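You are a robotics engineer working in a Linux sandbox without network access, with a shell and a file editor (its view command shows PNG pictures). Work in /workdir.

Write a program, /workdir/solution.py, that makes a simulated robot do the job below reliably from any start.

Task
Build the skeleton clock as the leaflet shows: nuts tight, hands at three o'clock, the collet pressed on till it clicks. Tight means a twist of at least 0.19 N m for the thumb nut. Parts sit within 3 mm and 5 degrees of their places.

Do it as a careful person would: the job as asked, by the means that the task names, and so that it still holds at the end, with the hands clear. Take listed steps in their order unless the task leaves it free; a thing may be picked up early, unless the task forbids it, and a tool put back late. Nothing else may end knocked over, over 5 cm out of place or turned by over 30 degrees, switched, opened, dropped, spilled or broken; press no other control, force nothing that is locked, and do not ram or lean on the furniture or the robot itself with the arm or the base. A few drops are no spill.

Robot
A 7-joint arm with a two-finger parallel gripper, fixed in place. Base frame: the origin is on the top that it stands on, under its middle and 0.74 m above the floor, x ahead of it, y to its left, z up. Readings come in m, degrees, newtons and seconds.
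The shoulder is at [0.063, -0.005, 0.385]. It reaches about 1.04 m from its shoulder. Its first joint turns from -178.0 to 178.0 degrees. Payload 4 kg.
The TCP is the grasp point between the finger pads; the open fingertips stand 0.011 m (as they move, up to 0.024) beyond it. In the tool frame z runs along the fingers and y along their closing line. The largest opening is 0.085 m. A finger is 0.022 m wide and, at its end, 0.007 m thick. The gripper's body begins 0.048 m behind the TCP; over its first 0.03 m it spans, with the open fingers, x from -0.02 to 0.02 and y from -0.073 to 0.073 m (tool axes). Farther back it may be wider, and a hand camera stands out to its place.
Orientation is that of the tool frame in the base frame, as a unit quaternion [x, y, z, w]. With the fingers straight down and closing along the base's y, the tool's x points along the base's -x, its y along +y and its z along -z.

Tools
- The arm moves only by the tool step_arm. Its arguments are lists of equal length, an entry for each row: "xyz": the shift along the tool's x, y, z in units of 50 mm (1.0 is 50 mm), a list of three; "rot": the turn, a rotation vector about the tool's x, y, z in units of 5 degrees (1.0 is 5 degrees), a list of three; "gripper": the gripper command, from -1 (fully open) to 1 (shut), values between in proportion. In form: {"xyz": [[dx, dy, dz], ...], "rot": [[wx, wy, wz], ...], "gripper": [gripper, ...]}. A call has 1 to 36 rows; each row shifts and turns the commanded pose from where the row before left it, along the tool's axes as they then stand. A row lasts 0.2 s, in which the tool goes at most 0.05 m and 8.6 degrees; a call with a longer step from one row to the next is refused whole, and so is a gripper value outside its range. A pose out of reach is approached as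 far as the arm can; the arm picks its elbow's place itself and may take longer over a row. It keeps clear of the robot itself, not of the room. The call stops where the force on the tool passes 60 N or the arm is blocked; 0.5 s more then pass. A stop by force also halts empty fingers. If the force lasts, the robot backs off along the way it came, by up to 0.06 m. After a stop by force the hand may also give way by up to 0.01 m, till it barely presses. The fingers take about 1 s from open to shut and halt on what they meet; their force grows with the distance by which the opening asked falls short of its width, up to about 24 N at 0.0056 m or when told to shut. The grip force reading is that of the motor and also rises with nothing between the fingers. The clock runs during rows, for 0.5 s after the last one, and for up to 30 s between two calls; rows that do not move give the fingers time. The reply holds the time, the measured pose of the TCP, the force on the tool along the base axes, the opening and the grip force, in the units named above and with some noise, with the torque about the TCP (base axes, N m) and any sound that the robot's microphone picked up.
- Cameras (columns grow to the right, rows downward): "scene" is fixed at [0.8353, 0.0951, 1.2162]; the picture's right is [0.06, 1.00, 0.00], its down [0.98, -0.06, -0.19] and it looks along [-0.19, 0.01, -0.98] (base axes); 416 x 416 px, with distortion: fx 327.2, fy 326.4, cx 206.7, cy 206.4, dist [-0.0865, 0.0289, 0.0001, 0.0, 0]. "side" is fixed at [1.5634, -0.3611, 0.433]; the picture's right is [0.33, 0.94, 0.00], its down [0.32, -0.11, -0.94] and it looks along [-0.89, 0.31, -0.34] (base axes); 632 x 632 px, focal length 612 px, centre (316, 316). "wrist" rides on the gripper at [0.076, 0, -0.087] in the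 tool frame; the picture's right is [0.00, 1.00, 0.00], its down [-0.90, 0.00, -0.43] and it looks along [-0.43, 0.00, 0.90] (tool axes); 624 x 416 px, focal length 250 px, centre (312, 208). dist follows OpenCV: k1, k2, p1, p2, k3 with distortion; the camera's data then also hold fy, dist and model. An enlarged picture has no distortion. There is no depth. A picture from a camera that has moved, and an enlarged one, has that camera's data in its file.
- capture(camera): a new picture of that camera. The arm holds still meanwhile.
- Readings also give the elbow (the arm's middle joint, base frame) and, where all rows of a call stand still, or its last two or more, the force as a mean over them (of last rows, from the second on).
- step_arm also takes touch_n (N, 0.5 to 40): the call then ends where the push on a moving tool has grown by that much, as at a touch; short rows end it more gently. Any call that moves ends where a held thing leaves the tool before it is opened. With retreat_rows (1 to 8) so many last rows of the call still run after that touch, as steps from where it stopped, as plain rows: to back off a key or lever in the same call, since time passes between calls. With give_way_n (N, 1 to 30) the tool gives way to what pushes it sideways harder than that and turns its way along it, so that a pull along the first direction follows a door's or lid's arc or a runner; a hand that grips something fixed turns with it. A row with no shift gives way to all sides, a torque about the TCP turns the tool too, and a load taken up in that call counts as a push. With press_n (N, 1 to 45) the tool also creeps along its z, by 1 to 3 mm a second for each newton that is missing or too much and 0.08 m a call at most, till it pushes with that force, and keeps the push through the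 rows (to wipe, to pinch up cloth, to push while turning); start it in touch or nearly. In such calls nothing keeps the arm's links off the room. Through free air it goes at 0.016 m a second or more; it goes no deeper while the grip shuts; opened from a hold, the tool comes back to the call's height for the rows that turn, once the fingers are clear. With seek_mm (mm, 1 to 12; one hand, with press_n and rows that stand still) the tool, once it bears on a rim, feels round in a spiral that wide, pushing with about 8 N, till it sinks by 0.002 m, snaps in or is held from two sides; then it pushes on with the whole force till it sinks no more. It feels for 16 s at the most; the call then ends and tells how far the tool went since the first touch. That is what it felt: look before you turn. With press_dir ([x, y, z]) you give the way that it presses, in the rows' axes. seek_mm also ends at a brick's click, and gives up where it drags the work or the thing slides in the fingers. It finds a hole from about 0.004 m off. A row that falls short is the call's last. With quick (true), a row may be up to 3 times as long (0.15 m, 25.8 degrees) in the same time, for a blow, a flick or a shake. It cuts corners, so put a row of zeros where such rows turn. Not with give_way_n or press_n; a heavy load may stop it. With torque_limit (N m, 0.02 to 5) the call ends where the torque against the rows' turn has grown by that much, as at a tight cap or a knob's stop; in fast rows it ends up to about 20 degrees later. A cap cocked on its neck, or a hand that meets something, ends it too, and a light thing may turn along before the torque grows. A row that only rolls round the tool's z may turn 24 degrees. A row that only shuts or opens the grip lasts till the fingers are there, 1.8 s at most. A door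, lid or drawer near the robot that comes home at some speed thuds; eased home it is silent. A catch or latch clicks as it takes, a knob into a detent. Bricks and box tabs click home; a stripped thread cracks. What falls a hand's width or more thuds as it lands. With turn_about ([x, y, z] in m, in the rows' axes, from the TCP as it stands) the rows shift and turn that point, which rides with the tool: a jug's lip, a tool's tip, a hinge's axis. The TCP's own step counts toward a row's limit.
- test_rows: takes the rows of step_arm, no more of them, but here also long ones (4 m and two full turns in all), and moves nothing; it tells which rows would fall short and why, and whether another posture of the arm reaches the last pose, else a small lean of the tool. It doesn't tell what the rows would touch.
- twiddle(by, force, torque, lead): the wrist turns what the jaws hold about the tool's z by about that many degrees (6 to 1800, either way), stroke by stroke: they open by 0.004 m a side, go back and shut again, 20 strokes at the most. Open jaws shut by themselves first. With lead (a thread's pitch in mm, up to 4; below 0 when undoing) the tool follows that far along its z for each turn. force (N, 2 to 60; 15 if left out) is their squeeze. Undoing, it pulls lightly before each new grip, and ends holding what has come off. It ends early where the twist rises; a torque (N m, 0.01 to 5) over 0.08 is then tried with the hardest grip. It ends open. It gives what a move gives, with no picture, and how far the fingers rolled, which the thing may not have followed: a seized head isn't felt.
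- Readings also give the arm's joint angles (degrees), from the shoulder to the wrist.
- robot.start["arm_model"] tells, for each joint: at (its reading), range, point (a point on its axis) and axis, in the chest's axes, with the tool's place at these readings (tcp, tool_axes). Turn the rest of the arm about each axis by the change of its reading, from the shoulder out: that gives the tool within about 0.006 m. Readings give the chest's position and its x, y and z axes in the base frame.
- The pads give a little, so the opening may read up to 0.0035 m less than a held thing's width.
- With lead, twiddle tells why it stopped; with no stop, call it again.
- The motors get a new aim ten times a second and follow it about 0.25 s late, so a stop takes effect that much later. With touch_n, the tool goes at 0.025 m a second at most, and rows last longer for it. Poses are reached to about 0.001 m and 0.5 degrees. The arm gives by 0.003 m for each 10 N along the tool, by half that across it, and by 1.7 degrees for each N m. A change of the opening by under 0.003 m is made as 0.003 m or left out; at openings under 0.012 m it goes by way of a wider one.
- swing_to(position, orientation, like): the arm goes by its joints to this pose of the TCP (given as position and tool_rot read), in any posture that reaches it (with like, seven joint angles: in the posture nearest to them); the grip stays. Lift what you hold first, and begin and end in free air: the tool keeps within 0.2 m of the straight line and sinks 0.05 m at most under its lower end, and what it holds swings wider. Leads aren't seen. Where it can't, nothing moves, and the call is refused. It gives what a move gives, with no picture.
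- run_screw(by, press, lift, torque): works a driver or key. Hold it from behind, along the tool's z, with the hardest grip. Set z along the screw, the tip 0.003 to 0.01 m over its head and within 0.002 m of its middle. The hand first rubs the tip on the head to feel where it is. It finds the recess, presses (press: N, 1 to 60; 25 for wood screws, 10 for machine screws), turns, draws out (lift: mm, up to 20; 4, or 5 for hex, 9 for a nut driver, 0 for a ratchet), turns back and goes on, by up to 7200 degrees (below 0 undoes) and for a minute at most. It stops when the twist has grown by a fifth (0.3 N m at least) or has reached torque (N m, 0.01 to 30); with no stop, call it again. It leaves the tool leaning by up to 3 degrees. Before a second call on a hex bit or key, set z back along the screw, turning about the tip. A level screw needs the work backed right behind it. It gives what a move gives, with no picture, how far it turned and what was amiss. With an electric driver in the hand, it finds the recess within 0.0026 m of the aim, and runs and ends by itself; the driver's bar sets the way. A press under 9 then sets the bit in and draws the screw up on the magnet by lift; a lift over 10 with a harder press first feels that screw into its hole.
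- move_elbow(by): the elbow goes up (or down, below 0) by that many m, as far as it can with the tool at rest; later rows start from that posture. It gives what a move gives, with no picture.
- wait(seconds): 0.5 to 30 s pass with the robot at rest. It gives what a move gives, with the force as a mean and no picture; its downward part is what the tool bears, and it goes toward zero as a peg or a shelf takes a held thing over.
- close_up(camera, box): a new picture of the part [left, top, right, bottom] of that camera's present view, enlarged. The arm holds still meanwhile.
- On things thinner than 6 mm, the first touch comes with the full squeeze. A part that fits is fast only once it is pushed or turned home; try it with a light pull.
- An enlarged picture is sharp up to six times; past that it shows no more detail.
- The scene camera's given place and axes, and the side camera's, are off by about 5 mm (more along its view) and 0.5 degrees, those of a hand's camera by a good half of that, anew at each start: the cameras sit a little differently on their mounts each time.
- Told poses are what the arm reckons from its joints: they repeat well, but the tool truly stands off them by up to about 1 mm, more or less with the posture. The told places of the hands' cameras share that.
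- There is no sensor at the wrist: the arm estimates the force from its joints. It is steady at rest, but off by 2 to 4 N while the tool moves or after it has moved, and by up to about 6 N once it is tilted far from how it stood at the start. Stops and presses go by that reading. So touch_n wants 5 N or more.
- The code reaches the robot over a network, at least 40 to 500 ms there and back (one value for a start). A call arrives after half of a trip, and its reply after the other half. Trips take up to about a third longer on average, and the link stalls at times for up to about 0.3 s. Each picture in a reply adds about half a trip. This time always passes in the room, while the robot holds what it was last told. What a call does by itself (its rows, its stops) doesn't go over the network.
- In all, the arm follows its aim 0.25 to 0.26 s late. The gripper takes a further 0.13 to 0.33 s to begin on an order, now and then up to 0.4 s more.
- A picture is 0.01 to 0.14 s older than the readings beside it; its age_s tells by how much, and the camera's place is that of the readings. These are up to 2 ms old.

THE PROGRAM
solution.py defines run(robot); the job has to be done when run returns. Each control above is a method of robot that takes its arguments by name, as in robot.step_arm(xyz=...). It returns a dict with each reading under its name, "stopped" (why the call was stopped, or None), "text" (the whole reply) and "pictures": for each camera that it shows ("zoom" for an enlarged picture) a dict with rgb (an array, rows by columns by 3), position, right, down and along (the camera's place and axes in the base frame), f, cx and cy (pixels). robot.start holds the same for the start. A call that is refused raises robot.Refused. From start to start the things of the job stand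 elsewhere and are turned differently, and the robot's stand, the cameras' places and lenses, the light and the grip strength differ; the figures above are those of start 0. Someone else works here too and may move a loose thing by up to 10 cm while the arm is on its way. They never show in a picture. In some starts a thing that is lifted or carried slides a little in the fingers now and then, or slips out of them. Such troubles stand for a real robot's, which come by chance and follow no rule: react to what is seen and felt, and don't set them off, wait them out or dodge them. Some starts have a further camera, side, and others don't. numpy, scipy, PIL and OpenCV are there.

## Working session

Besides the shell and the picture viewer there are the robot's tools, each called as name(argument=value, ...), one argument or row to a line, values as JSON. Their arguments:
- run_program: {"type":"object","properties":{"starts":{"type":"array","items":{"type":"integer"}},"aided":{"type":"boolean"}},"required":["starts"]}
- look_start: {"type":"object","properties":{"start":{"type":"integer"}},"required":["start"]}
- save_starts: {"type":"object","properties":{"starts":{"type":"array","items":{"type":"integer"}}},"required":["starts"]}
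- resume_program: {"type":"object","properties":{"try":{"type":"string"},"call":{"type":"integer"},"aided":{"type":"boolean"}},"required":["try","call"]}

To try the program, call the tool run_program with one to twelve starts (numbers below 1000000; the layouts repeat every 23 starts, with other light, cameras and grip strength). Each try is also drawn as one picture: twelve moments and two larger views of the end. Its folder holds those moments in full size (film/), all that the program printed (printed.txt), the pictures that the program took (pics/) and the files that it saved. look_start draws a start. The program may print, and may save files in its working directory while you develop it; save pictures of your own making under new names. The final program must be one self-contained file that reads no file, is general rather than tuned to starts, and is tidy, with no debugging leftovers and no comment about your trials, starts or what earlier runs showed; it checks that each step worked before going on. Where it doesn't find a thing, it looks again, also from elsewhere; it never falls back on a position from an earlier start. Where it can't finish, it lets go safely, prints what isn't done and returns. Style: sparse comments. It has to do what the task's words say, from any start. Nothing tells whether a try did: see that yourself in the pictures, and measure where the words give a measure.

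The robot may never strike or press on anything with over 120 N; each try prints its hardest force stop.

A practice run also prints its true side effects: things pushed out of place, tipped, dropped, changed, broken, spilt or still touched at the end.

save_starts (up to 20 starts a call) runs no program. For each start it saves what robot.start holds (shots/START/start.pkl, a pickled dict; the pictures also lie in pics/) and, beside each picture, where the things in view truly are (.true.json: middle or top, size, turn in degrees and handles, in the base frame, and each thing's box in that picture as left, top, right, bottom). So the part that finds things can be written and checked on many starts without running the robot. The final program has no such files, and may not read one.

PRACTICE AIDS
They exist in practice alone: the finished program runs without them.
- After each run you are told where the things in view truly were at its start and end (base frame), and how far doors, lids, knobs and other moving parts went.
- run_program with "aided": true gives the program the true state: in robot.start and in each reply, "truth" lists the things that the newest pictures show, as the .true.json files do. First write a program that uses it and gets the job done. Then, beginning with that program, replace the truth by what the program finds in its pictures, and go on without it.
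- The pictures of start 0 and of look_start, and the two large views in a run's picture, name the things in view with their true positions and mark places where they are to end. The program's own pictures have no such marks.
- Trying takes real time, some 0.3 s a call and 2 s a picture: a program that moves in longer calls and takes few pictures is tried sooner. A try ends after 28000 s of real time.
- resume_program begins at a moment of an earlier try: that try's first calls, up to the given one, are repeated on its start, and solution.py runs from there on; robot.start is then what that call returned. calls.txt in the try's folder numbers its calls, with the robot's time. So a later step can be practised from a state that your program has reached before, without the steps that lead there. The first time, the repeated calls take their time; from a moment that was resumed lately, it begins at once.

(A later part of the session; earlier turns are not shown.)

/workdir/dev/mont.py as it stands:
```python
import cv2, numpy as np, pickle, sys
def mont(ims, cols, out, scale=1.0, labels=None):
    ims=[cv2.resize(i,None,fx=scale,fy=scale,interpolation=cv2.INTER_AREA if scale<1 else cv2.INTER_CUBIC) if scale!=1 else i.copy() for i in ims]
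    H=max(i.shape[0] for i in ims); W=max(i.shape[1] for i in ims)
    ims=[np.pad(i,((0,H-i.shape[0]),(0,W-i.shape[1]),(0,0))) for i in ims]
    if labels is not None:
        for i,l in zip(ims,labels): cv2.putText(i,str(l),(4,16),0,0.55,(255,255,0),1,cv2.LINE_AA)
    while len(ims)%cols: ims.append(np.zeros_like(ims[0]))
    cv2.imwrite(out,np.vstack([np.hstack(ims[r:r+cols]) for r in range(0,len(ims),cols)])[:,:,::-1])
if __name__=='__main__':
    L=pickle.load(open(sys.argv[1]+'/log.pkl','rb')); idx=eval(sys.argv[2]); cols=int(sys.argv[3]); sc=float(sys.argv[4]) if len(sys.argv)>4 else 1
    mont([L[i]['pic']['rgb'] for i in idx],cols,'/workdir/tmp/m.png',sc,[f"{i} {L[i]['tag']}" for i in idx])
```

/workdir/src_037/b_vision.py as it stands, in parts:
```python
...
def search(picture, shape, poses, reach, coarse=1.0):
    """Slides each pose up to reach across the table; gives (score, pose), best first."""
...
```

run_program(
  starts=[118,119,120,121,122,123],
)

```text
start 118: the program ran to its end; ended at 1746 s after 496 calls; force stops 0; side effects: none; picture: runs/037_start118/film.png
truly, at the start (base frame, m): slate clock back middle [0.533, -0.052, 0.054], turned 138.0 degrees; clock pillar middle [0.585, -0.324, 0.024], turned 3.0 degrees; clock pillar middle [0.735, -0.119, 0.033], turned -42.0 degrees; clock pillar middle [0.581, -0.279, 0.033], turned 44.0 degrees; clock pillar middle [0.703, -0.208, 0.033], turned 84.0 degrees; spring barrel middle [0.331, 0.027, 0.033], turned 135.0 degrees; large copper gear middle [0.42, 0.088, 0.033], turned 74.0 degrees; small brass gear middle [0.469, 0.151, 0.033], turned 135.0 degrees; steel escape gear middle [0.245, 0.315, 0.024], turned 14.0 degrees; pallet anchor middle [0.404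, 0.236, 0.033], turned 15.0 degrees; pierced clock plate middle [0.75, -0.307, 0.023], turned 135.0 degrees; clock bell middle [0.886, -0.217, 0.023], turned 135.0 degrees; chapter ring middle [0.264, 0.139, 0.015], turned 38.0 degrees; hour hand middle [0.432, 0.279, 0.014], turned 44.0 degrees; minute hand middle [0.319, 0.291, 0.014], turned 135.0 degrees; thumb nut middle [0.732, -0.176, 0.015], turned -45.0 degrees
truly, at the end (base frame, m): slate clock back middle [0.533, -0.052, 0.054], turned 138.0 degrees; clock pillar middle [0.567, 0.074, 0.04], turned 36.0 degrees; clock pillar middle [0.454, -0.053, 0.04], turned -38.0 degrees; clock pillar middle [0.541, -0.131, 0.04], turned 48.0 degrees; clock pillar middle [0.654, -0.004, 0.04], turned 87.0 degrees; spring barrel middle [0.586, 0.008, 0.04], turned 136.0 degrees; large copper gear middle [0.558, -0.024, 0.04], turned 75.0 degrees; small brass gear middle [0.519, -0.032, 0.04], turned 105.0 degrees; steel escape gear middle [0.521, -0.066, 0.04], turned 17.0 degrees; pallet anchor middle [0.503, -0.086, 0.04], turned 138.0 degrees; pierced clock plate middle [0.554, -0.029, 0.066], turned 139.0 degrees; clock bell middle [0.464, -0.129, 0.05], turned 138.0 degrees; chapter ring middle [0.558, -0.025, 0.073], turned 139.0 degrees; hour hand middle [0.546, -0.015, 0.084], turned 48.0 degrees; minute hand middle [0.54, -0.045, 0.093], turned 138.0 degrees; thumb nut middle [0.654, -0.004, 0.074], turned -53.0 degrees

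start 119: the program ran to its end; ended at 1812 s after 461 calls; force stops 0; side effects: none; picture: runs/037_start119/film.png
truly, at the start (base frame, m): slate clock back middle [0.516, -0.058, 0.054], turned -141.0 degrees; clock pillar middle [0.247, -0.082, 0.033], turned 135.0 degrees; clock pillar middle [0.36, -0.22, 0.033], turned 90.0 degrees; clock pillar middle [0.265, -0.054, 0.033], turned 98.0 degrees; clock pillar middle [0.322, -0.104, 0.033], turned -109.0 degrees; spring barrel middle [0.573, 0.198, 0.033], turned 48.0 degrees; large copper gear middle [0.644, 0.135, 0.033], turned 48.0 degrees; small brass gear middle [0.7, 0.056, 0.033], turned 98.0 degrees; steel escape gear middle [0.696, -0.051, 0.024], turned 146.0 degrees; pallet anchor middle [0.787, 0.194, 0.033], turned -174.0 degrees; pierced clock plate middle [0.216, -0.234, 0.023], turned 45.0 degrees; clock bell middle [0.306, -0.37, 0.023], turned 45.0 degrees; chapter ring middle [0.69, 0.288, 0.015], turned 48.0 degrees; hour hand middle [0.874, 0.155, 0.014], turned -30.0 degrees; minute hand middle [0.836, 0.224, 0.014], turned 48.0 degrees; thumb nut middle [0.383, -0.252, 0.015], turned 139.0 degrees
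truly, at the end (base frame, m): slate clock back middle [0.516, -0.058, 0.054], turned -141.0 degrees; clock pillar middle [0.397, -0.005, 0.04], turned 144.0 degrees; clock pillar middle [0.505, -0.137, 0.04], turned 100.0 degrees; clock pillar middle [0.487, 0.069, 0.04], turned 77.0 degrees; clock pillar middle [0.595, -0.062, 0.04], turned -85.0 degrees; spring barrel middle [0.465, 0.004, 0.04], turned 40.0 degrees; large copper gear middle [0.493, -0.03, 0.04], turned 57.0 degrees; small brass gear middle [0.493, -0.069, 0.04], turned 51.0 degrees; steel escape gear middle [0.527, -0.072, 0.04], turned 155.0 degrees; pallet anchor middle [0.545, -0.093, 0.04], turned -141.0 degrees; pierced clock plate middle [0.496, -0.034, 0.066], turned -141.0 degrees; clock bell middle [0.581, -0.138, 0.05], turned 69.0 degrees; chapter ring middle [0.493, -0.03, 0.073], turned -141.0 degrees; hour hand middle [0.481, -0.04, 0.084], turned 129.0 degrees; minute hand middle [0.509, -0.05, 0.094], turned -140.0 degrees; thumb nut middle [0.487, 0.069, 0.074], turned -174.0 degrees
Setback at 1269 s: the nut slipped out

start 120: the program ran to its end; ended at 1680 s after 457 calls; force stops 0; side effects: none; picture: runs/037_start120/film.png
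truly, at the start (base frame, m): slate clock back middle [0.513, -0.057, 0.054], turned -147.0 degrees; clock pillar middle [0.18, -0.038, 0.024], turned 1.0 degrees; clock pillar middle [0.369, -0.201, 0.033], turned -43.0 degrees; clock pillar middle [0.308, -0.054, 0.033], turned 157.0 degrees; clock pillar middle [0.354, -0.153, 0.033], turned -42.0 degrees; spring barrel middle [0.614, 0.184, 0.033], turned -168.0 degrees; large copper gear middle [0.66, 0.097, 0.033], turned 45.0 degrees; small brass gear middle [0.738, 0.027, 0.033], turned 130.0 degrees; steel escape gear middle [0.752, -0.083, 0.024], turned -94.0 degrees; pallet anchor middle [0.757, 0.112, 0.033], turned 45.0 degrees; pierced clock plate middle [0.258, -0.255, 0.023], turned 45.0 degrees; clock bell middle [0.349, -0.391, 0.023], turned 45.0 degrees; chapter ring middle [0.741, 0.284, 0.015], turned 157.0 degrees; hour hand middle [0.868, 0.052, 0.014], turned -111.0 degrees; minute hand middle [0.857, 0.176, 0.014], turned 45.0 degrees; thumb nut middle [0.429, -0.26, 0.015], turned -23.0 degrees
truly, at the end (base frame, m): slate clock back middle [0.513, -0.058, 0.054], turned -147.0 degrees; clock pillar middle [0.401, 0.008, 0.04], turned 34.0 degrees; clock pillar middle [0.494, -0.135, 0.04], turned -40.0 degrees; clock pillar middle [0.498, 0.071, 0.04], turned 160.0 degrees; clock pillar middle [0.591, -0.071, 0.04], turned -9.0 degrees; spring barrel middle [0.469, 0.01, 0.04], turned -167.0 degrees; large copper gear middle [0.493, -0.027, 0.04], turned 33.0 degrees; small brass gear middle [0.49, -0.066, 0.04], turned 90.0 degrees; steel escape gear middle [0.523, -0.073, 0.04], turned -68.0 degrees; pallet anchor middle [0.538, -0.095, 0.04], turned -147.0 degrees; pierced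 clock plate middle [0.496, -0.031, 0.066], turned -147.0 degrees; clock bell middle [0.57, -0.145, 0.05], turned 78.0 degrees; chapter ring middle [0.493, -0.027, 0.073], turned -147.0 degrees; hour hand middle [0.48, -0.036, 0.084], turned 123.0 degrees; minute hand middle [0.508, -0.049, 0.094], turned -147.0 degrees; thumb nut middle [0.498, 0.072, 0.074], turned 24.0 degrees
Setback at 1478 s: the slate seems to have moved

start 121: the program ran to its end; ended at 1630 s after 437 calls; force stops 0; side effects: none; picture: runs/037_start121/film.png
truly, at the start (base frame, m): slate clock back middle [0.453, -0.022, 0.054], turned 45.0 degrees; clock pillar middle [0.183, -0.049, 0.024], turned -30.0 degrees; clock pillar middle [0.268, -0.112, 0.033], turned -178.0 degrees; clock pillar middle [0.291, -0.053, 0.033], turned 45.0 degrees; clock pillar middle [0.31, -0.097, 0.033], turned -16.0 degrees; spring barrel middle [0.557, 0.2, 0.033], turned 45.0 degrees; large copper gear middle [0.654, 0.111, 0.033], turned -51.0 degrees; small brass gear middle [0.751, 0.089, 0.033], turned 75.0 degrees; steel escape gear middle [0.496, 0.123, 0.024], turned -133.0 degrees; pallet anchor middle [0.728, 0.194, 0.033], turned -155.0 degrees; pierced clock plate middle [0.223, -0.22, 0.023], turned 45.0 degrees; clock bell middle [0.313, -0.356, 0.023], turned 45.0 degrees; chapter ring middle [0.668, 0.308, 0.015], turned 149.0 degrees; hour hand middle [0.855, 0.124, 0.014], turned 135.0 degrees; minute hand middle [0.821, 0.211, 0.014], turned 45.0 degrees; thumb nut middle [0.351, -0.177, 0.015], turned 41.0 degrees
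truly, at the end (base frame, m): slate clock back middle [0.454, -0.022, 0.054], turned 45.0 degrees; clock pillar middle [0.578, -0.062, 0.04], turned -30.0 degrees; clock pillar middle [0.495, -0.145, 0.04], turned -178.0 degrees; clock pillar middle [0.375, -0.025, 0.04], turned 45.0 degrees; clock pillar middle [0.456, 0.057, 0.04], turned 29.0 degrees; spring barrel middle [0.511, -0.079, 0.04], turned 30.0 degrees; large copper gear middle [0.48, -0.048, 0.04], turned -57.0 degrees; small brass gear middle [0.475, -0.009, 0.04], turned 57.0 degrees; steel escape gear middle [0.441, -0.009, 0.04], turned -130.0 degrees; pallet anchor middle [0.421, 0.01, 0.04], turned 45.0 degrees; pierced clock plate middle [0.476, -0.044, 0.066], turned 46.0 degrees; clock bell middle [0.38, 0.051, 0.05], turned 120.0 degrees; chapter ring middle [0.48, -0.048, 0.073], turned 45.0 degrees; hour hand middle [0.491, -0.037, 0.084], turned -45.0 degrees; minute hand middle [0.461, -0.029, 0.092], turned 45.0 degrees; thumb nut middle [0.456, 0.057, 0.074], turned 50.0 degrees

start 122: the program ran to its end; ended at 1977 s after 576 calls; force stops 0; side effects: none; picture: runs/037_start122/film.png
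truly, at the start (base frame, m): slate clock back middle [0.55, -0.112, 0.054], turned 49.0 degrees; clock pillar middle [0.2, -0.123, 0.024], turned 127.0 degrees; clock pillar middle [0.313, -0.2, 0.033], turned -163.0 degrees; clock pillar middle [0.295, -0.146, 0.033], turned -83.0 degrees; clock pillar middle [0.334, -0.174, 0.033], turned 24.0 degrees; spring barrel middle [0.593, 0.093, 0.033], turned 45.0 degrees; large copper gear middle [0.677, 0.051, 0.033], turned 51.0 degrees; small brass gear middle [0.737, -0.059, 0.033], turned -129.0 degrees; steel escape gear middle [0.966, 0.14, 0.024], turned -78.0 degrees; pallet anchor middle [0.757, 0.042, 0.033], turned 45.0 degrees; pierced clock plate middle [0.258, -0.326, 0.023], turned 45.0 degrees; clock bell middle [0.349, -0.462, 0.023], turned 45.0 degrees; chapter ring middle [0.714, 0.177, 0.015], turned 45.0 degrees; hour hand middle [0.837, -0.056, 0.005], turned -65.0 degrees; minute hand middle [0.857, 0.105, 0.014], turned 45.0 degrees; thumb nut middle [0.363, -0.293, 0.015], turned 19.0 degrees
truly, at the end (base frame, m): slate clock back middle [0.551, -0.112, 0.054], turned 49.0 degrees; clock pillar middle [0.677, -0.145, 0.04], turned 146.0 degrees; clock pillar middle [0.601, -0.232, 0.04], turned -159.0 degrees; clock pillar middle [0.548, -0.034, 0.04], turned -34.0 degrees; clock pillar middle [0.472, -0.12, 0.04], turned 102.0 degrees; spring barrel middle [0.612, -0.164, 0.04], turned 20.0 degrees; large copper gear middle [0.579, -0.136, 0.04], turned 34.0 degrees; small brass gear middle [0.571, -0.098, 0.04], turned -139.0 degrees; steel escape gear middle [0.537, -0.1, 0.04], turned -79.0 degrees; pallet anchor middle [0.516, -0.082, 0.04], turned 49.0 degrees; pierced clock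 plate middle [0.575, -0.133, 0.066], turned 49.0 degrees; clock bell middle [0.473, -0.044, 0.05], turned 94.0 degrees; chapter ring middle [0.579, -0.136, 0.073], turned 49.0 degrees; hour hand middle [0.589, -0.124, 0.084], turned -41.0 degrees; minute hand middle [0.559, -0.118, 0.092], turned 48.0 degrees; thumb nut middle [0.677, -0.145, 0.074], turned 64.0 degrees
Setback at 882 s: the nut slipped out
Setback at 1650 s: the minute hand slipped out
Setback at 1687 s: the views of the minute hand disagree
Setback at 1718 s: the fingers met something beside the minute hand
Setback at 1735 s: no way to take the minute hand

start 123: the program ran to its end; ended at 1576 s after 436 calls; force stops 0; side effects: none; picture: runs/037_start123/film.png
truly, at the start (base frame, m): slate clock back middle [0.543, -0.04, 0.054], turned 47.0 degrees; clock pillar middle [0.284, -0.131, 0.033], turned 45.0 degrees; clock pillar middle [0.364, -0.169, 0.033], turned 85.0 degrees; clock pillar middle [0.309, -0.066, 0.033], turned 75.0 degrees; clock pillar middle [0.391, -0.336, 0.033], turned 23.0 degrees; spring barrel middle [0.593, 0.164, 0.033], turned 45.0 degrees; large copper gear middle [0.66, 0.097, 0.033], turned 45.0 degrees; small brass gear middle [0.807, 0.156, 0.033], turned -138.0 degrees; steel escape gear middle [0.925, 0.25, 0.024], turned 52.0 degrees; pallet anchor middle [0.757, 0.113, 0.033], turned 45.0 degrees; pierced clock plate middle [0.258, -0.255, 0.023], turned 45.0 degrees; clock bell middle [0.349, -0.391, 0.023], turned 45.0 degrees; chapter ring middle [0.714, 0.248, 0.015], turned 45.0 degrees; hour hand middle [0.864, 0.073, 0.014], turned 132.0 degrees; minute hand middle [0.857, 0.176, 0.014], turned 45.0 degrees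; thumb nut middle [0.39, -0.237, 0.015], turned -135.0 degrees
truly, at the end (base frame, m): slate clock back middle [0.543, -0.04, 0.054], turned 47.0 degrees; clock pillar middle [0.668, -0.077, 0.04], turned 77.0 degrees; clock pillar middle [0.543, 0.039, 0.04], turned 132.0 degrees; clock pillar middle [0.464, -0.047, 0.04], turned 92.0 degrees; clock pillar middle [0.589, -0.162, 0.04], turned 114.0 degrees; spring barrel middle [0.602, -0.095, 0.04], turned 33.0 degrees; large copper gear middle [0.57, -0.065, 0.04], turned 48.0 degrees; small brass gear middle [0.564, -0.027, 0.04], turned -156.0 degrees; steel escape gear middle [0.529, -0.028, 0.04], turned 30.0 degrees; pallet anchor middle [0.51, -0.009, 0.04], turned 47.0 degrees; pierced clock plate middle [0.566, -0.061, 0.066], turned 47.0 degrees; clock bell middle [0.467, 0.03, 0.05], turned 107.0 degrees; chapter ring middle [0.57, -0.065, 0.073], turned 48.0 degrees; hour hand middle [0.581, -0.054, 0.084], turned -43.0 degrees; minute hand middle [0.55, -0.047, 0.092], turned 48.0 degrees; thumb nut middle [0.668, -0.077, 0.074], turned -141.0 degrees
```

```bash
cd /workdir && cat > dev/ends.py <<'E'
import cv2,glob,sys,re
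sys.path[:0]=['/workdir/dev','/workdir/tmp']
from mont import mont
ims=[]
for r in sorted(glob.glob(f'runs/{sys.argv[1]}_*')):
    fs=sorted(glob.glob(r+'/pics/*_zoom.png'),key=lambda f:int(re.search(r'/(\d+)_zoom',f)[1]))
    for f in (fs[-1],fs[-2]):
        im=cv2.resize(cv2.imread(f)[:,:,::-1],(420,280),interpolation=cv2.INTER_AREA); cv2.putText(im,r[-3:]+' '+f.split('/')[-1][:3],(5,20),0,0.6,(255,0,255),2); ims.append(im)
    print(r,len(fs),fs[-1])
mont(ims,4,'tmp/m.png')
E
python3 dev/ends.py 037; ls runs/037_start122 | head; tail -5 runs/037_start122/calls.txt
```

```text
runs/037_start118 122 runs/037_start118/pics/550_zoom.png
runs/037_start119 120 runs/037_start119/pics/517_zoom.png
runs/037_start120 120 runs/037_start120/pics/505_zoom.png
runs/037_start121 111 runs/037_start121/pics/487_zoom.png
runs/037_start122 150 runs/037_start122/pics/632_zoom.png
runs/037_start123 114 runs/037_start123/pics/485_zoom.png
calls.txt
film
film.png
pics
printed.txt
solution.py
572 1969.5 s step_arm
573 1971.9 s step_arm
574 1973.5 s step_arm
575 1973.5 s close_up
576 1977.5 s step_arm
```

View /workdir/tmp/m.png

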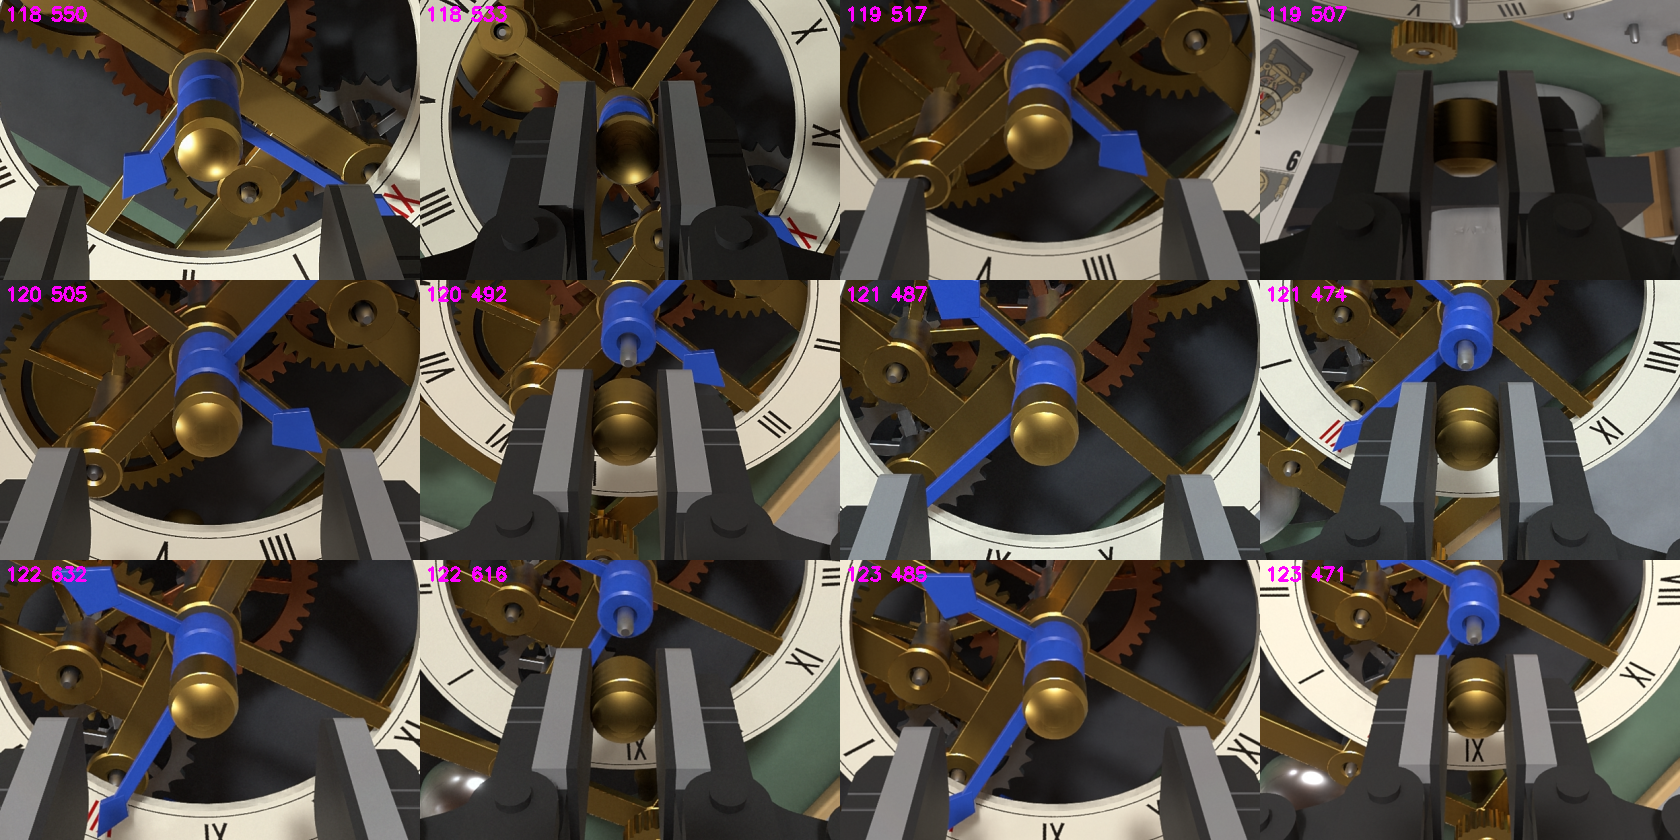

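```bash
cd /workdir; md5sum solution.py; wc -l solution.py; ls; ls tries 2>/dev/null | tail -8
```

```text
8c1aed995e994877e246a0ed3f63672c  solution.py
2285 solution.py
dev
pics
runs
shots
solution.py
src
src_028
src_029
src_030
src_031
src_032
src_033
src_035
src_037
start0
tmp
```

run_program(
  starts=[124,125,126,127],
)

```text
start 124: the program ran to its end; ended at 1922 s after 504 calls; force stops 0; side effects: none; picture: runs/038_start124/film.png
truly, at the start (base frame, m): slate clock back middle [0.524, -0.111, 0.054], turned 45.0 degrees; clock pillar middle [0.169, -0.143, 0.024], turned 82.0 degrees; clock pillar middle [0.333, -0.251, 0.033], turned 45.0 degrees; clock pillar middle [0.301, -0.175, 0.033], turned -27.0 degrees; clock pillar middle [0.376, -0.209, 0.033], turned 45.0 degrees; spring barrel middle [0.61, 0.102, 0.033], turned 48.0 degrees; large copper gear middle [0.68, 0.039, 0.033], turned 48.0 degrees; small brass gear middle [0.741, -0.029, 0.033], turned 48.0 degrees; steel escape gear middle [0.729, -0.14, 0.024], turned 171.0 degrees; pallet anchor middle [0.775, 0.035, 0.033], turned 90.0 degrees; pierced clock plate middle [0.258, -0.326, 0.023], turned 45.0 degrees; clock bell middle [0.349, -0.462, 0.023], turned 45.0 degrees; chapter ring middle [0.727, 0.192, 0.015], turned 48.0 degrees; hour hand middle [0.869, 0.003, 0.014], turned -95.0 degrees; minute hand middle [0.873, 0.128, 0.014], turned 48.0 degrees; thumb nut middle [0.39, -0.308, 0.015], turned -135.0 degrees
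truly, at the end (base frame, m): slate clock back middle [0.524, -0.111, 0.054], turned 45.0 degrees; clock pillar middle [0.647, -0.153, 0.04], turned 141.0 degrees; clock pillar middle [0.565, -0.235, 0.04], turned 45.0 degrees; clock pillar middle [0.528, -0.032, 0.04], turned 18.0 degrees; clock pillar middle [0.445, -0.114, 0.04], turned 75.0 degrees; spring barrel middle [0.58, -0.169, 0.04], turned 14.0 degrees; large copper gear middle [0.55, -0.138, 0.04], turned 44.0 degrees; small brass gear middle [0.545, -0.099, 0.04], turned 15.0 degrees; steel escape gear middle [0.511, -0.098, 0.04], turned 174.0 degrees; pallet anchor middle [0.492, -0.079, 0.04], turned 44.0 degrees; pierced clock plate middle [0.546, -0.133, 0.066], turned 45.0 degrees; clock bell middle [0.451, -0.037, 0.05], turned 105.0 degrees; chapter ring middle [0.55, -0.137, 0.073], turned 45.0 degrees; hour hand middle [0.56, -0.126, 0.084], turned -45.0 degrees; minute hand middle [0.531, -0.118, 0.093], turned 44.0 degrees; thumb nut middle [0.528, -0.032, 0.074], turned -125.0 degrees
Setback at 334 s: the views of the escape gear disagree
Setback at 472 s: no rest for the escape gear here
Setback at 487 s: no rest for the escape gear here
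Setback at 1244 s: the nut slipped out

start 125: the program ran to its end; ended at 1871 s after 518 calls; force stops 0; side effects: none; picture: runs/038_start125/film.png
truly, at the start (base frame, m): slate clock back middle [0.54, -0.097, 0.054], turned 51.0 degrees; clock pillar middle [0.219, -0.168, 0.033], turned 134.0 degrees; clock pillar middle [0.26, -0.209, 0.033], turned 22.0 degrees; clock pillar middle [0.318, -0.147, 0.033], turned 38.0 degrees; clock pillar middle [0.363, -0.329, 0.033], turned -47.0 degrees; spring barrel middle [0.56, 0.134, 0.033], turned 44.0 degrees; large copper gear middle [0.626, 0.066, 0.033], turned 44.0 degrees; small brass gear middle [0.682, -0.006, 0.033], turned 44.0 degrees; steel escape gear middle [0.753, -0.042, 0.033], turned 72.0 degrees; pallet anchor middle [0.782, 0.099, 0.033], turned -121.0 degrees; pierced clock plate middle [0.221, -0.296, 0.023], turned 47.0 degrees; clock bell middle [0.316, -0.429, 0.023], turned 47.0 degrees; chapter ring middle [0.693, 0.255, 0.015], turned -122.0 degrees; hour hand middle [0.844, 0.036, 0.013], turned 69.0 degrees; minute hand middle [0.824, 0.142, 0.014], turned 44.0 degrees; thumb nut middle [0.352, -0.274, 0.015], turned -133.0 degrees
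truly, at the end (base frame, m): slate clock back middle [0.54, -0.098, 0.054], turned 51.0 degrees; clock pillar middle [0.667, -0.127, 0.04], turned 154.0 degrees; clock pillar middle [0.536, -0.019, 0.04], turned 73.0 degrees; clock pillar middle [0.462, -0.109, 0.04], turned 73.0 degrees; clock pillar middle [0.593, -0.217, 0.04], turned -42.0 degrees; spring barrel middle [0.603, -0.148, 0.04], turned 21.0 degrees; large copper gear middle [0.568, -0.121, 0.04], turned 36.0 degrees; small brass gear middle [0.56, -0.083, 0.04], turned 36.0 degrees; steel escape gear middle [0.526, -0.086, 0.04], turned 76.0 degrees; pallet anchor middle [0.505, -0.069, 0.04], turned 51.0 degrees; pierced clock plate middle [0.565, -0.118, 0.066], turned 50.0 degrees; clock bell middle [0.46, -0.032, 0.05], turned 83.0 degrees; chapter ring middle [0.568, -0.121, 0.073], turned 50.0 degrees; hour hand middle [0.578, -0.109, 0.084], turned -37.0 degrees; minute hand middle [0.548, -0.104, 0.092], turned 50.0 degrees; thumb nut middle [0.667, -0.127, 0.074], turned 32.0 degrees
Setback at 1232 s: the nut slipped out
Setback at 1346 s: the nut slipped out
Setback at 1585 s: the nut slipped out

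start 126: the program ran to its end; ended at 1849 s after 506 calls; force stops 0; side effects: none; picture: runs/038_start126/film.png
truly, at the start (base frame, m): slate clock back middle [0.545, -0.071, 0.054], turned -124.0 degrees; clock pillar middle [0.304, -0.097, 0.033], turned 133.0 degrees; clock pillar middle [0.347, -0.221, 0.033], turned 48.0 degrees; clock pillar middle [0.193, -0.116, 0.007], turned 47.0 degrees; clock pillar middle [0.347, -0.155, 0.033], turned -166.0 degrees; spring barrel middle [0.593, 0.164, 0.033], turned 45.0 degrees; large copper gear middle [0.66, 0.097, 0.033], turned 45.0 degrees; small brass gear middle [0.716, 0.026, 0.033], turned 45.0 degrees; steel escape gear middle [0.944, 0.192, 0.024], turned -68.0 degrees; pallet anchor middle [0.757, 0.113, 0.033], turned 45.0 degrees; pierced clock plate middle [0.25, -0.264, 0.023], turned 46.0 degrees; clock bell middle [0.343, -0.398, 0.023], turned 46.0 degrees; chapter ring middle [0.693, 0.241, 0.015], turned -137.0 degrees; hour hand middle [0.863, 0.073, 0.014], turned 114.0 degrees; minute hand middle [0.857, 0.176, 0.014], turned 45.0 degrees; thumb nut middle [0.381, -0.243, 0.015], turned -134.0 degrees
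truly, at the end (base frame, m): slate clock back middle [0.546, -0.071, 0.054], turned -124.0 degrees; clock pillar middle [0.482, 0.043, 0.04], turned 173.0 degrees; clock pillar middle [0.557, -0.149, 0.04], turned 59.0 degrees; clock pillar middle [0.416, -0.054, 0.04], turned -13.0 degrees; clock pillar middle [0.623, -0.054, 0.04], turned -125.0 degrees; spring barrel middle [0.479, -0.026, 0.04], turned 40.0 degrees; large copper gear middle [0.515, -0.05, 0.04], turned 26.0 degrees; small brass gear middle [0.527, -0.088, 0.04], turned 25.0 degrees; steel escape gear middle [0.561, -0.082, 0.04], turned 27.0 degrees; pallet anchor middle [0.583, -0.097, 0.04], turned -124.0 degrees; pierced clock plate middle [0.519, -0.053, 0.066], turned -125.0 degrees; clock bell middle [0.631, -0.13, 0.05], turned 101.0 degrees; chapter ring middle [0.516, -0.05, 0.073], turned -124.0 degrees; hour hand middle [0.507, -0.064, 0.084], turned 146.0 degrees; minute hand middle [0.537, -0.066, 0.093], turned -125.0 degrees; thumb nut middle [0.482, 0.042, 0.074], turned -134.0 degrees
Setback at 498 s: the slate seems to have moved

start 127: the program ran to its end; ended at 1587 s after 447 calls; force stops 0; side effects: none; picture: runs/038_start127/film.png
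truly, at the start (base frame, m): slate clock back middle [0.497, -0.023, 0.054], turned 63.0 degrees; clock pillar middle [0.183, -0.052, 0.008], turned -134.0 degrees; clock pillar middle [0.305, -0.109, 0.033], turned 114.0 degrees; clock pillar middle [0.255, -0.055, 0.033], turned 161.0 degrees; clock pillar middle [0.358, -0.124, 0.033], turned 28.0 degrees; spring barrel middle [0.557, 0.199, 0.033], turned 45.0 degrees; large copper gear middle [0.616, 0.12, 0.033], turned -74.0 degrees; small brass gear middle [0.681, 0.062, 0.033], turned 45.0 degrees; steel escape gear middle [0.813, 0.307, 0.024], turned 77.0 degrees; pallet anchor middle [0.752, 0.191, 0.033], turned -52.0 degrees; pierced clock plate middle [0.223, -0.22, 0.023], turned 45.0 degrees; clock bell middle [0.313, -0.356, 0.023], turned 45.0 degrees; chapter ring middle [0.679, 0.283, 0.015], turned 45.0 degrees; hour hand middle [0.769, 0.061, 0.014], turned -66.0 degrees; minute hand middle [0.821, 0.211, 0.014], turned 45.0 degrees; thumb nut middle [0.392, -0.232, 0.015], turned -172.0 degrees
truly, at the end (base frame, m): slate clock back middle [0.497, -0.024, 0.054], turned 63.0 degrees; clock pillar middle [0.627, -0.025, 0.04], turned -133.0 degrees; clock pillar middle [0.475, 0.052, 0.04], turned 162.0 degrees; clock pillar middle [0.575, -0.127, 0.04], turned 163.0 degrees; clock pillar middle [0.423, -0.052, 0.04], turned 61.0 degrees; spring barrel middle [0.569, -0.06, 0.04], turned 17.0 degrees; large copper gear middle [0.53, -0.04, 0.04], turned -95.0 degrees; small brass gear middle [0.513, -0.004, 0.04], turned 33.0 degrees; steel escape gear middle [0.481, -0.015, 0.04], turned 74.0 degrees; pallet anchor middle [0.457, -0.003, 0.04], turned 64.0 degrees; pierced clock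 plate middle [0.525, -0.038, 0.066], turned 63.0 degrees; clock bell middle [0.405, 0.023, 0.05], turned 78.0 degrees; chapter ring middle [0.53, -0.04, 0.073], turned 64.0 degrees; hour hand middle [0.537, -0.026, 0.084], turned -26.0 degrees; minute hand middle [0.506, -0.028, 0.093], turned 63.0 degrees; thumb nut middle [0.476, 0.052, 0.074], turned -133.0 degrees
Setback at 728 s: the nut slipped out
```

```bash
cd /workdir; cat dev/ends.py; python3 dev/ends.py 038; for s in 124 125 126 127; do echo == $s; cat runs/038_start$s/printed.txt; tail -5 runs/038_start$s/calls.txt | cut -c1-200; done
```

```text
import cv2,glob,sys,re
sys.path[:0]=['/workdir/dev','/workdir/tmp']
from mont import mont
ims=[]
for r in sorted(glob.glob(f'runs/{sys.argv[1]}_*')):
    fs=sorted(glob.glob(r+'/pics/*_zoom.png'),key=lambda f:int(re.search(r'/(\d+)_zoom',f)[1]))
    for f in (fs[-1],fs[-2]):
        im=cv2.resize(cv2.imread(f)[:,:,::-1],(420,280),interpolation=cv2.INTER_AREA); cv2.putText(im,r[-3:]+' '+f.split('/')[-1][:3],(5,20),0,0.6,(255,0,255),2); ims.append(im)
    print(r,len(fs),fs[-1])
mont(ims,4,'tmp/m.png')
runs/038_start124 132 runs/038_start124/pics/558_zoom.png
runs/038_start125 132 runs/038_start125/pics/572_zoom.png
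runs/038_start126 128 runs/038_start126/pics/561_zoom.png
runs/038_start127 119 runs/038_start127/pics/497_zoom.png
== 124
Setback at 334 s: the views of the escape gear disagree
Setback at 472 s: no rest for the escape gear here
Setback at 487 s: no rest for the escape gear here
Setback at 1244 s: the nut slipped out
500 1913.4 s step_arm
501 1916.2 s step_arm
502 1917.9 s step_arm
503 1918.2 s close_up
504 1922.2 s step_arm
== 125
Setback at 1232 s: the nut slipped out
Setback at 1346 s: the nut slipped out
Setback at 1585 s: the nut slipped out
514 1863.0 s step_arm
515 1865.4 s step_arm
516 1867.1 s step_arm
517 1867.2 s close_up
518 1871.3 s step_arm
== 126
Setback at 498 s: the slate seems to have moved
502 1841.4 s step_arm
503 1843.8 s step_arm
504 1845.5 s step_arm
505 1845.7 s close_up
506 1849.4 s step_arm
== 127
Setback at 728 s: the nut slipped out
443 1579.4 s step_arm
444 1581.8 s step_arm
445 1583.4 s step_arm
446 1583.5 s close_up
447 1587.2 s step_arm
```

View /workdir/tmp/m.png

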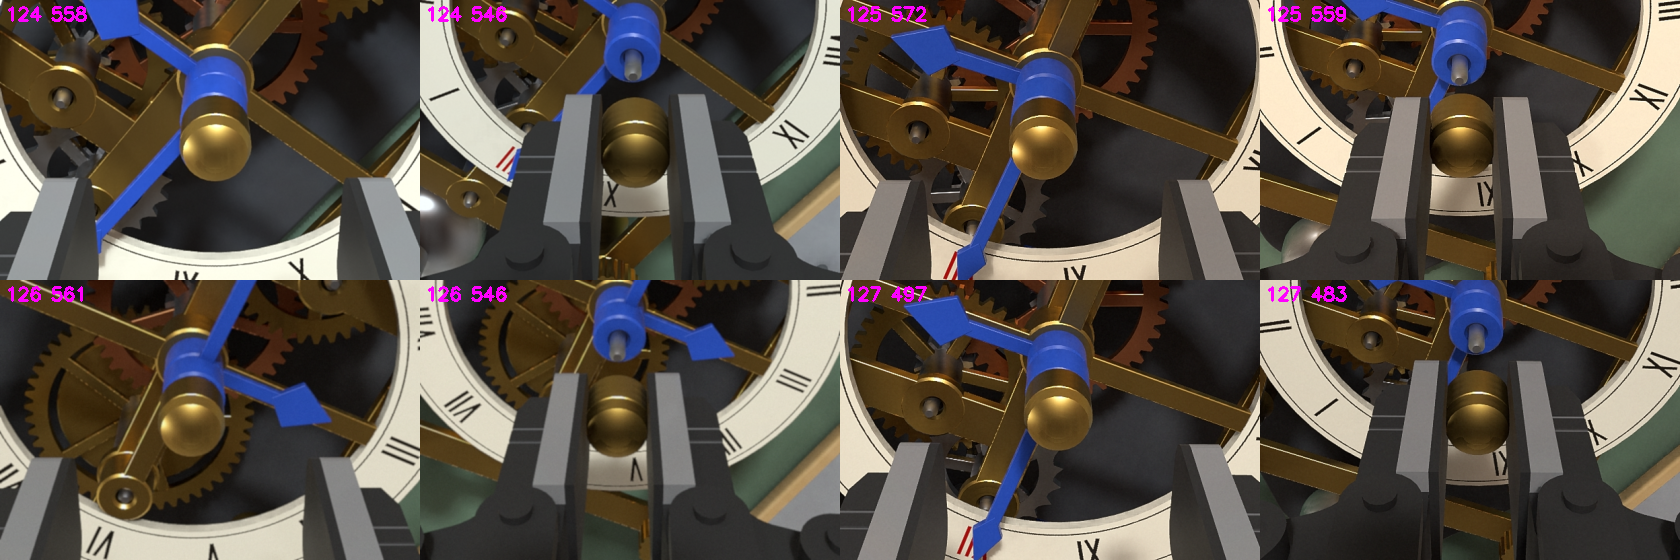

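```bash
cd /workdir; ls runs/038_start124 runs/038_start124/film; python3 -c "
from PIL import Image
import glob
for f in sorted(glob.glob('runs/038_start124/film/*'))+['runs/038_start124/film.png']: print(f,Image.open(f).size)"
```

```text
runs/038_start124:
calls.txt
film
film.png
pics
printed.txt
solution.py

runs/038_start124/film:
00_0s.png
01_70s.png
02_117s.png
03_171s.png
04_249s.png
05_364s.png
06_487s.png
07_682s.png
08_1078s.png
09_1338s.png
10_1708s.png
11_1922s.png
runs/038_start124/film/00_0s.png (640, 400)
runs/038_start124/film/01_70s.png (640, 400)
runs/038_start124/film/02_117s.png (640, 400)
runs/038_start124/film/03_171s.png (640, 400)
runs/038_start124/film/04_249s.png (640, 400)
runs/038_start124/film/05_364s.png (640, 400)
runs/038_start124/film/06_487s.png (640, 400)
runs/038_start124/film/07_682s.png (640, 400)
runs/038_start124/film/08_1078s.png (640, 400)
runs/038_start124/film/09_1338s.png (640, 400)
runs/038_start124/film/10_1708s.png (640, 400)
runs/038_start124/film/11_1922s.png (640, 400)
runs/038_start124/film.png (1280, 1000)
```

View /workdir/runs/038_start125/film.png

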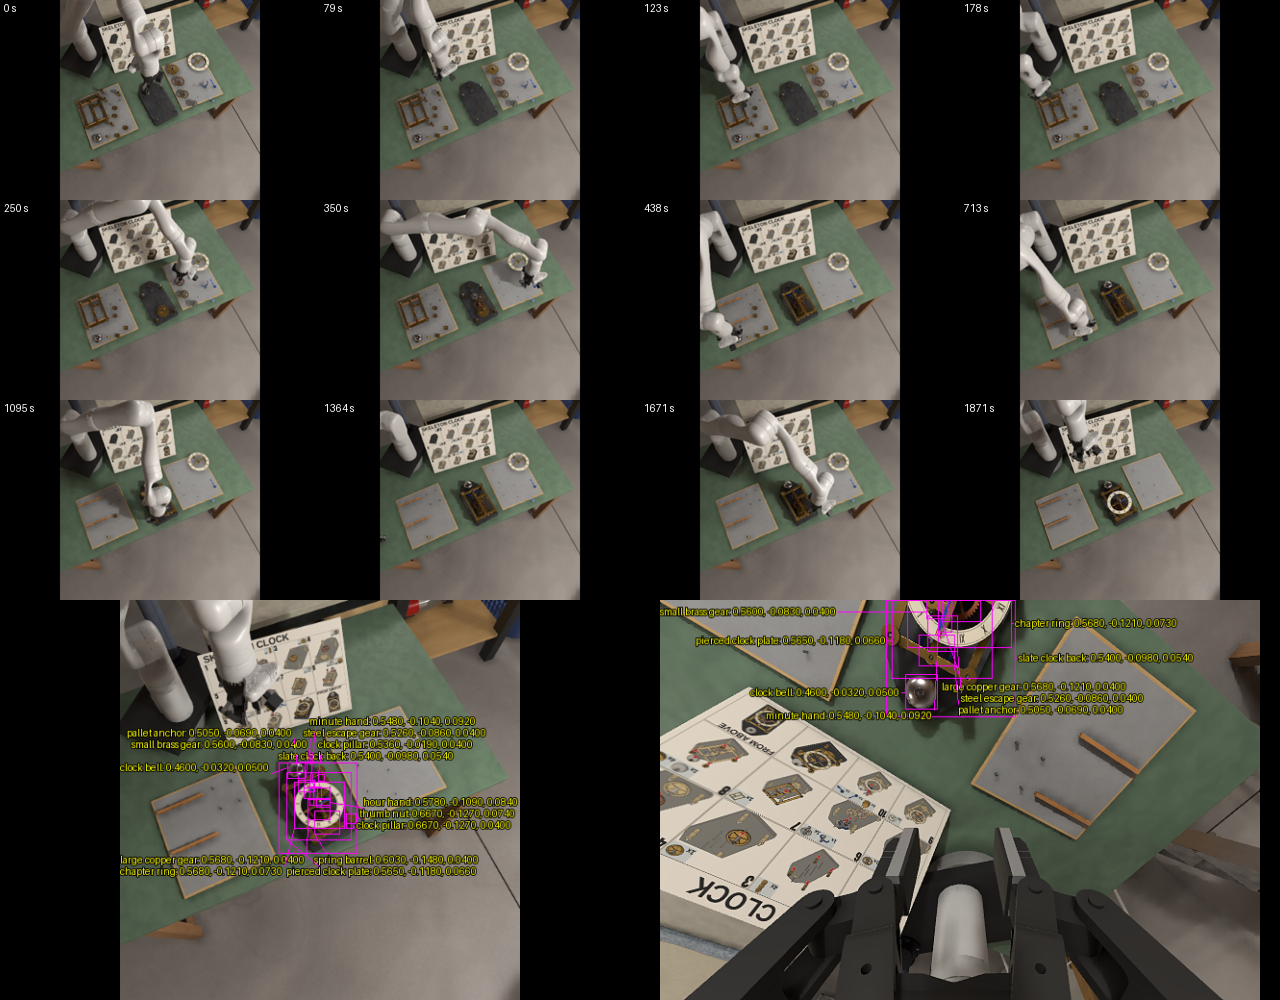

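```bash
cd /workdir; ls runs/038_start125/pics | tail -60 | tr '\n' ' '; echo; cat runs/038_start125/pics/572_zoom.json 2>/dev/null | head -40; grep -n "def " src/f_job.py; cmp runs/038_start125/solution.py solution.py && cmp runs/037_start118/solution.py solution.py && echo same
```

```text
452_zoom.json 452_zoom.png 454_zoom.json 454_zoom.png 456_zoom.json 456_zoom.png 458_zoom.json 458_zoom.png 460_zoom.json 460_zoom.png 462_zoom.json 462_zoom.png 464_zoom.json 464_zoom.png 466_zoom.json 466_zoom.png 474_zoom.json 474_zoom.png 476_zoom.json 476_zoom.png 478_zoom.json 478_zoom.png 487_zoom.json 487_zoom.png 488_zoom.json 488_zoom.png 494_zoom.json 494_zoom.png 497_zoom.json 497_zoom.png 499_zoom.json 499_zoom.png 515_zoom.json 515_zoom.png 516_zoom.json 516_zoom.png 524_zoom.json 524_zoom.png 527_zoom.json 527_zoom.png 529_zoom.json 529_zoom.png 538_zoom.json 538_zoom.png 539_zoom.json 539_zoom.png 546_zoom.json 546_zoom.png 548_zoom.json 548_zoom.png 550_zoom.json 550_zoom.png 552_zoom.json 552_zoom.png 558_zoom.json 558_zoom.png 559_zoom.json 559_zoom.png 572_zoom.json 572_zoom.png 
{"position": [0.6405, -0.1442, 0.245], "right": [-0.2958, -0.9552, 0.0004], "down": [-0.8633, 0.2675, 0.4281], "along": [-0.4091, 0.1263, -0.9037], "f": 1120.3, "cx": 318.7, "cy": 138.7, "age_s": 0.125}14:    def left(self):
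17:    def offset(self, thing, step):
20:    def on_pin(self, thing, step):
24:    def seated(self, thing, step):
31:    def choose_grasp(self, thing, step):
45:    def examine(self, thing, step, pictures):
63:    def take(self, grasp):
84:    def lift(self):
95:    def look_at_held(self):
99:    def gauge(self, picture):
104:        def slid(slide, pivot, roll):
125:    def release(self):
133:    def set_down(self):
156:    def align(self, step):
161:        def hover(height):
164:        def fits():
178:    def insert(self, step):
183:        def left():
199:    def tighten(self):
209:    def press(self, thing):
223:    def confirm(self, thing, step):
235:    def fasten(self, thing, step):
247:    def accept(self, thing):
253:    def review(self, pictures):
264:    def advance(self):
293:    def build(self):
305:    def stand_back(self):
same
```

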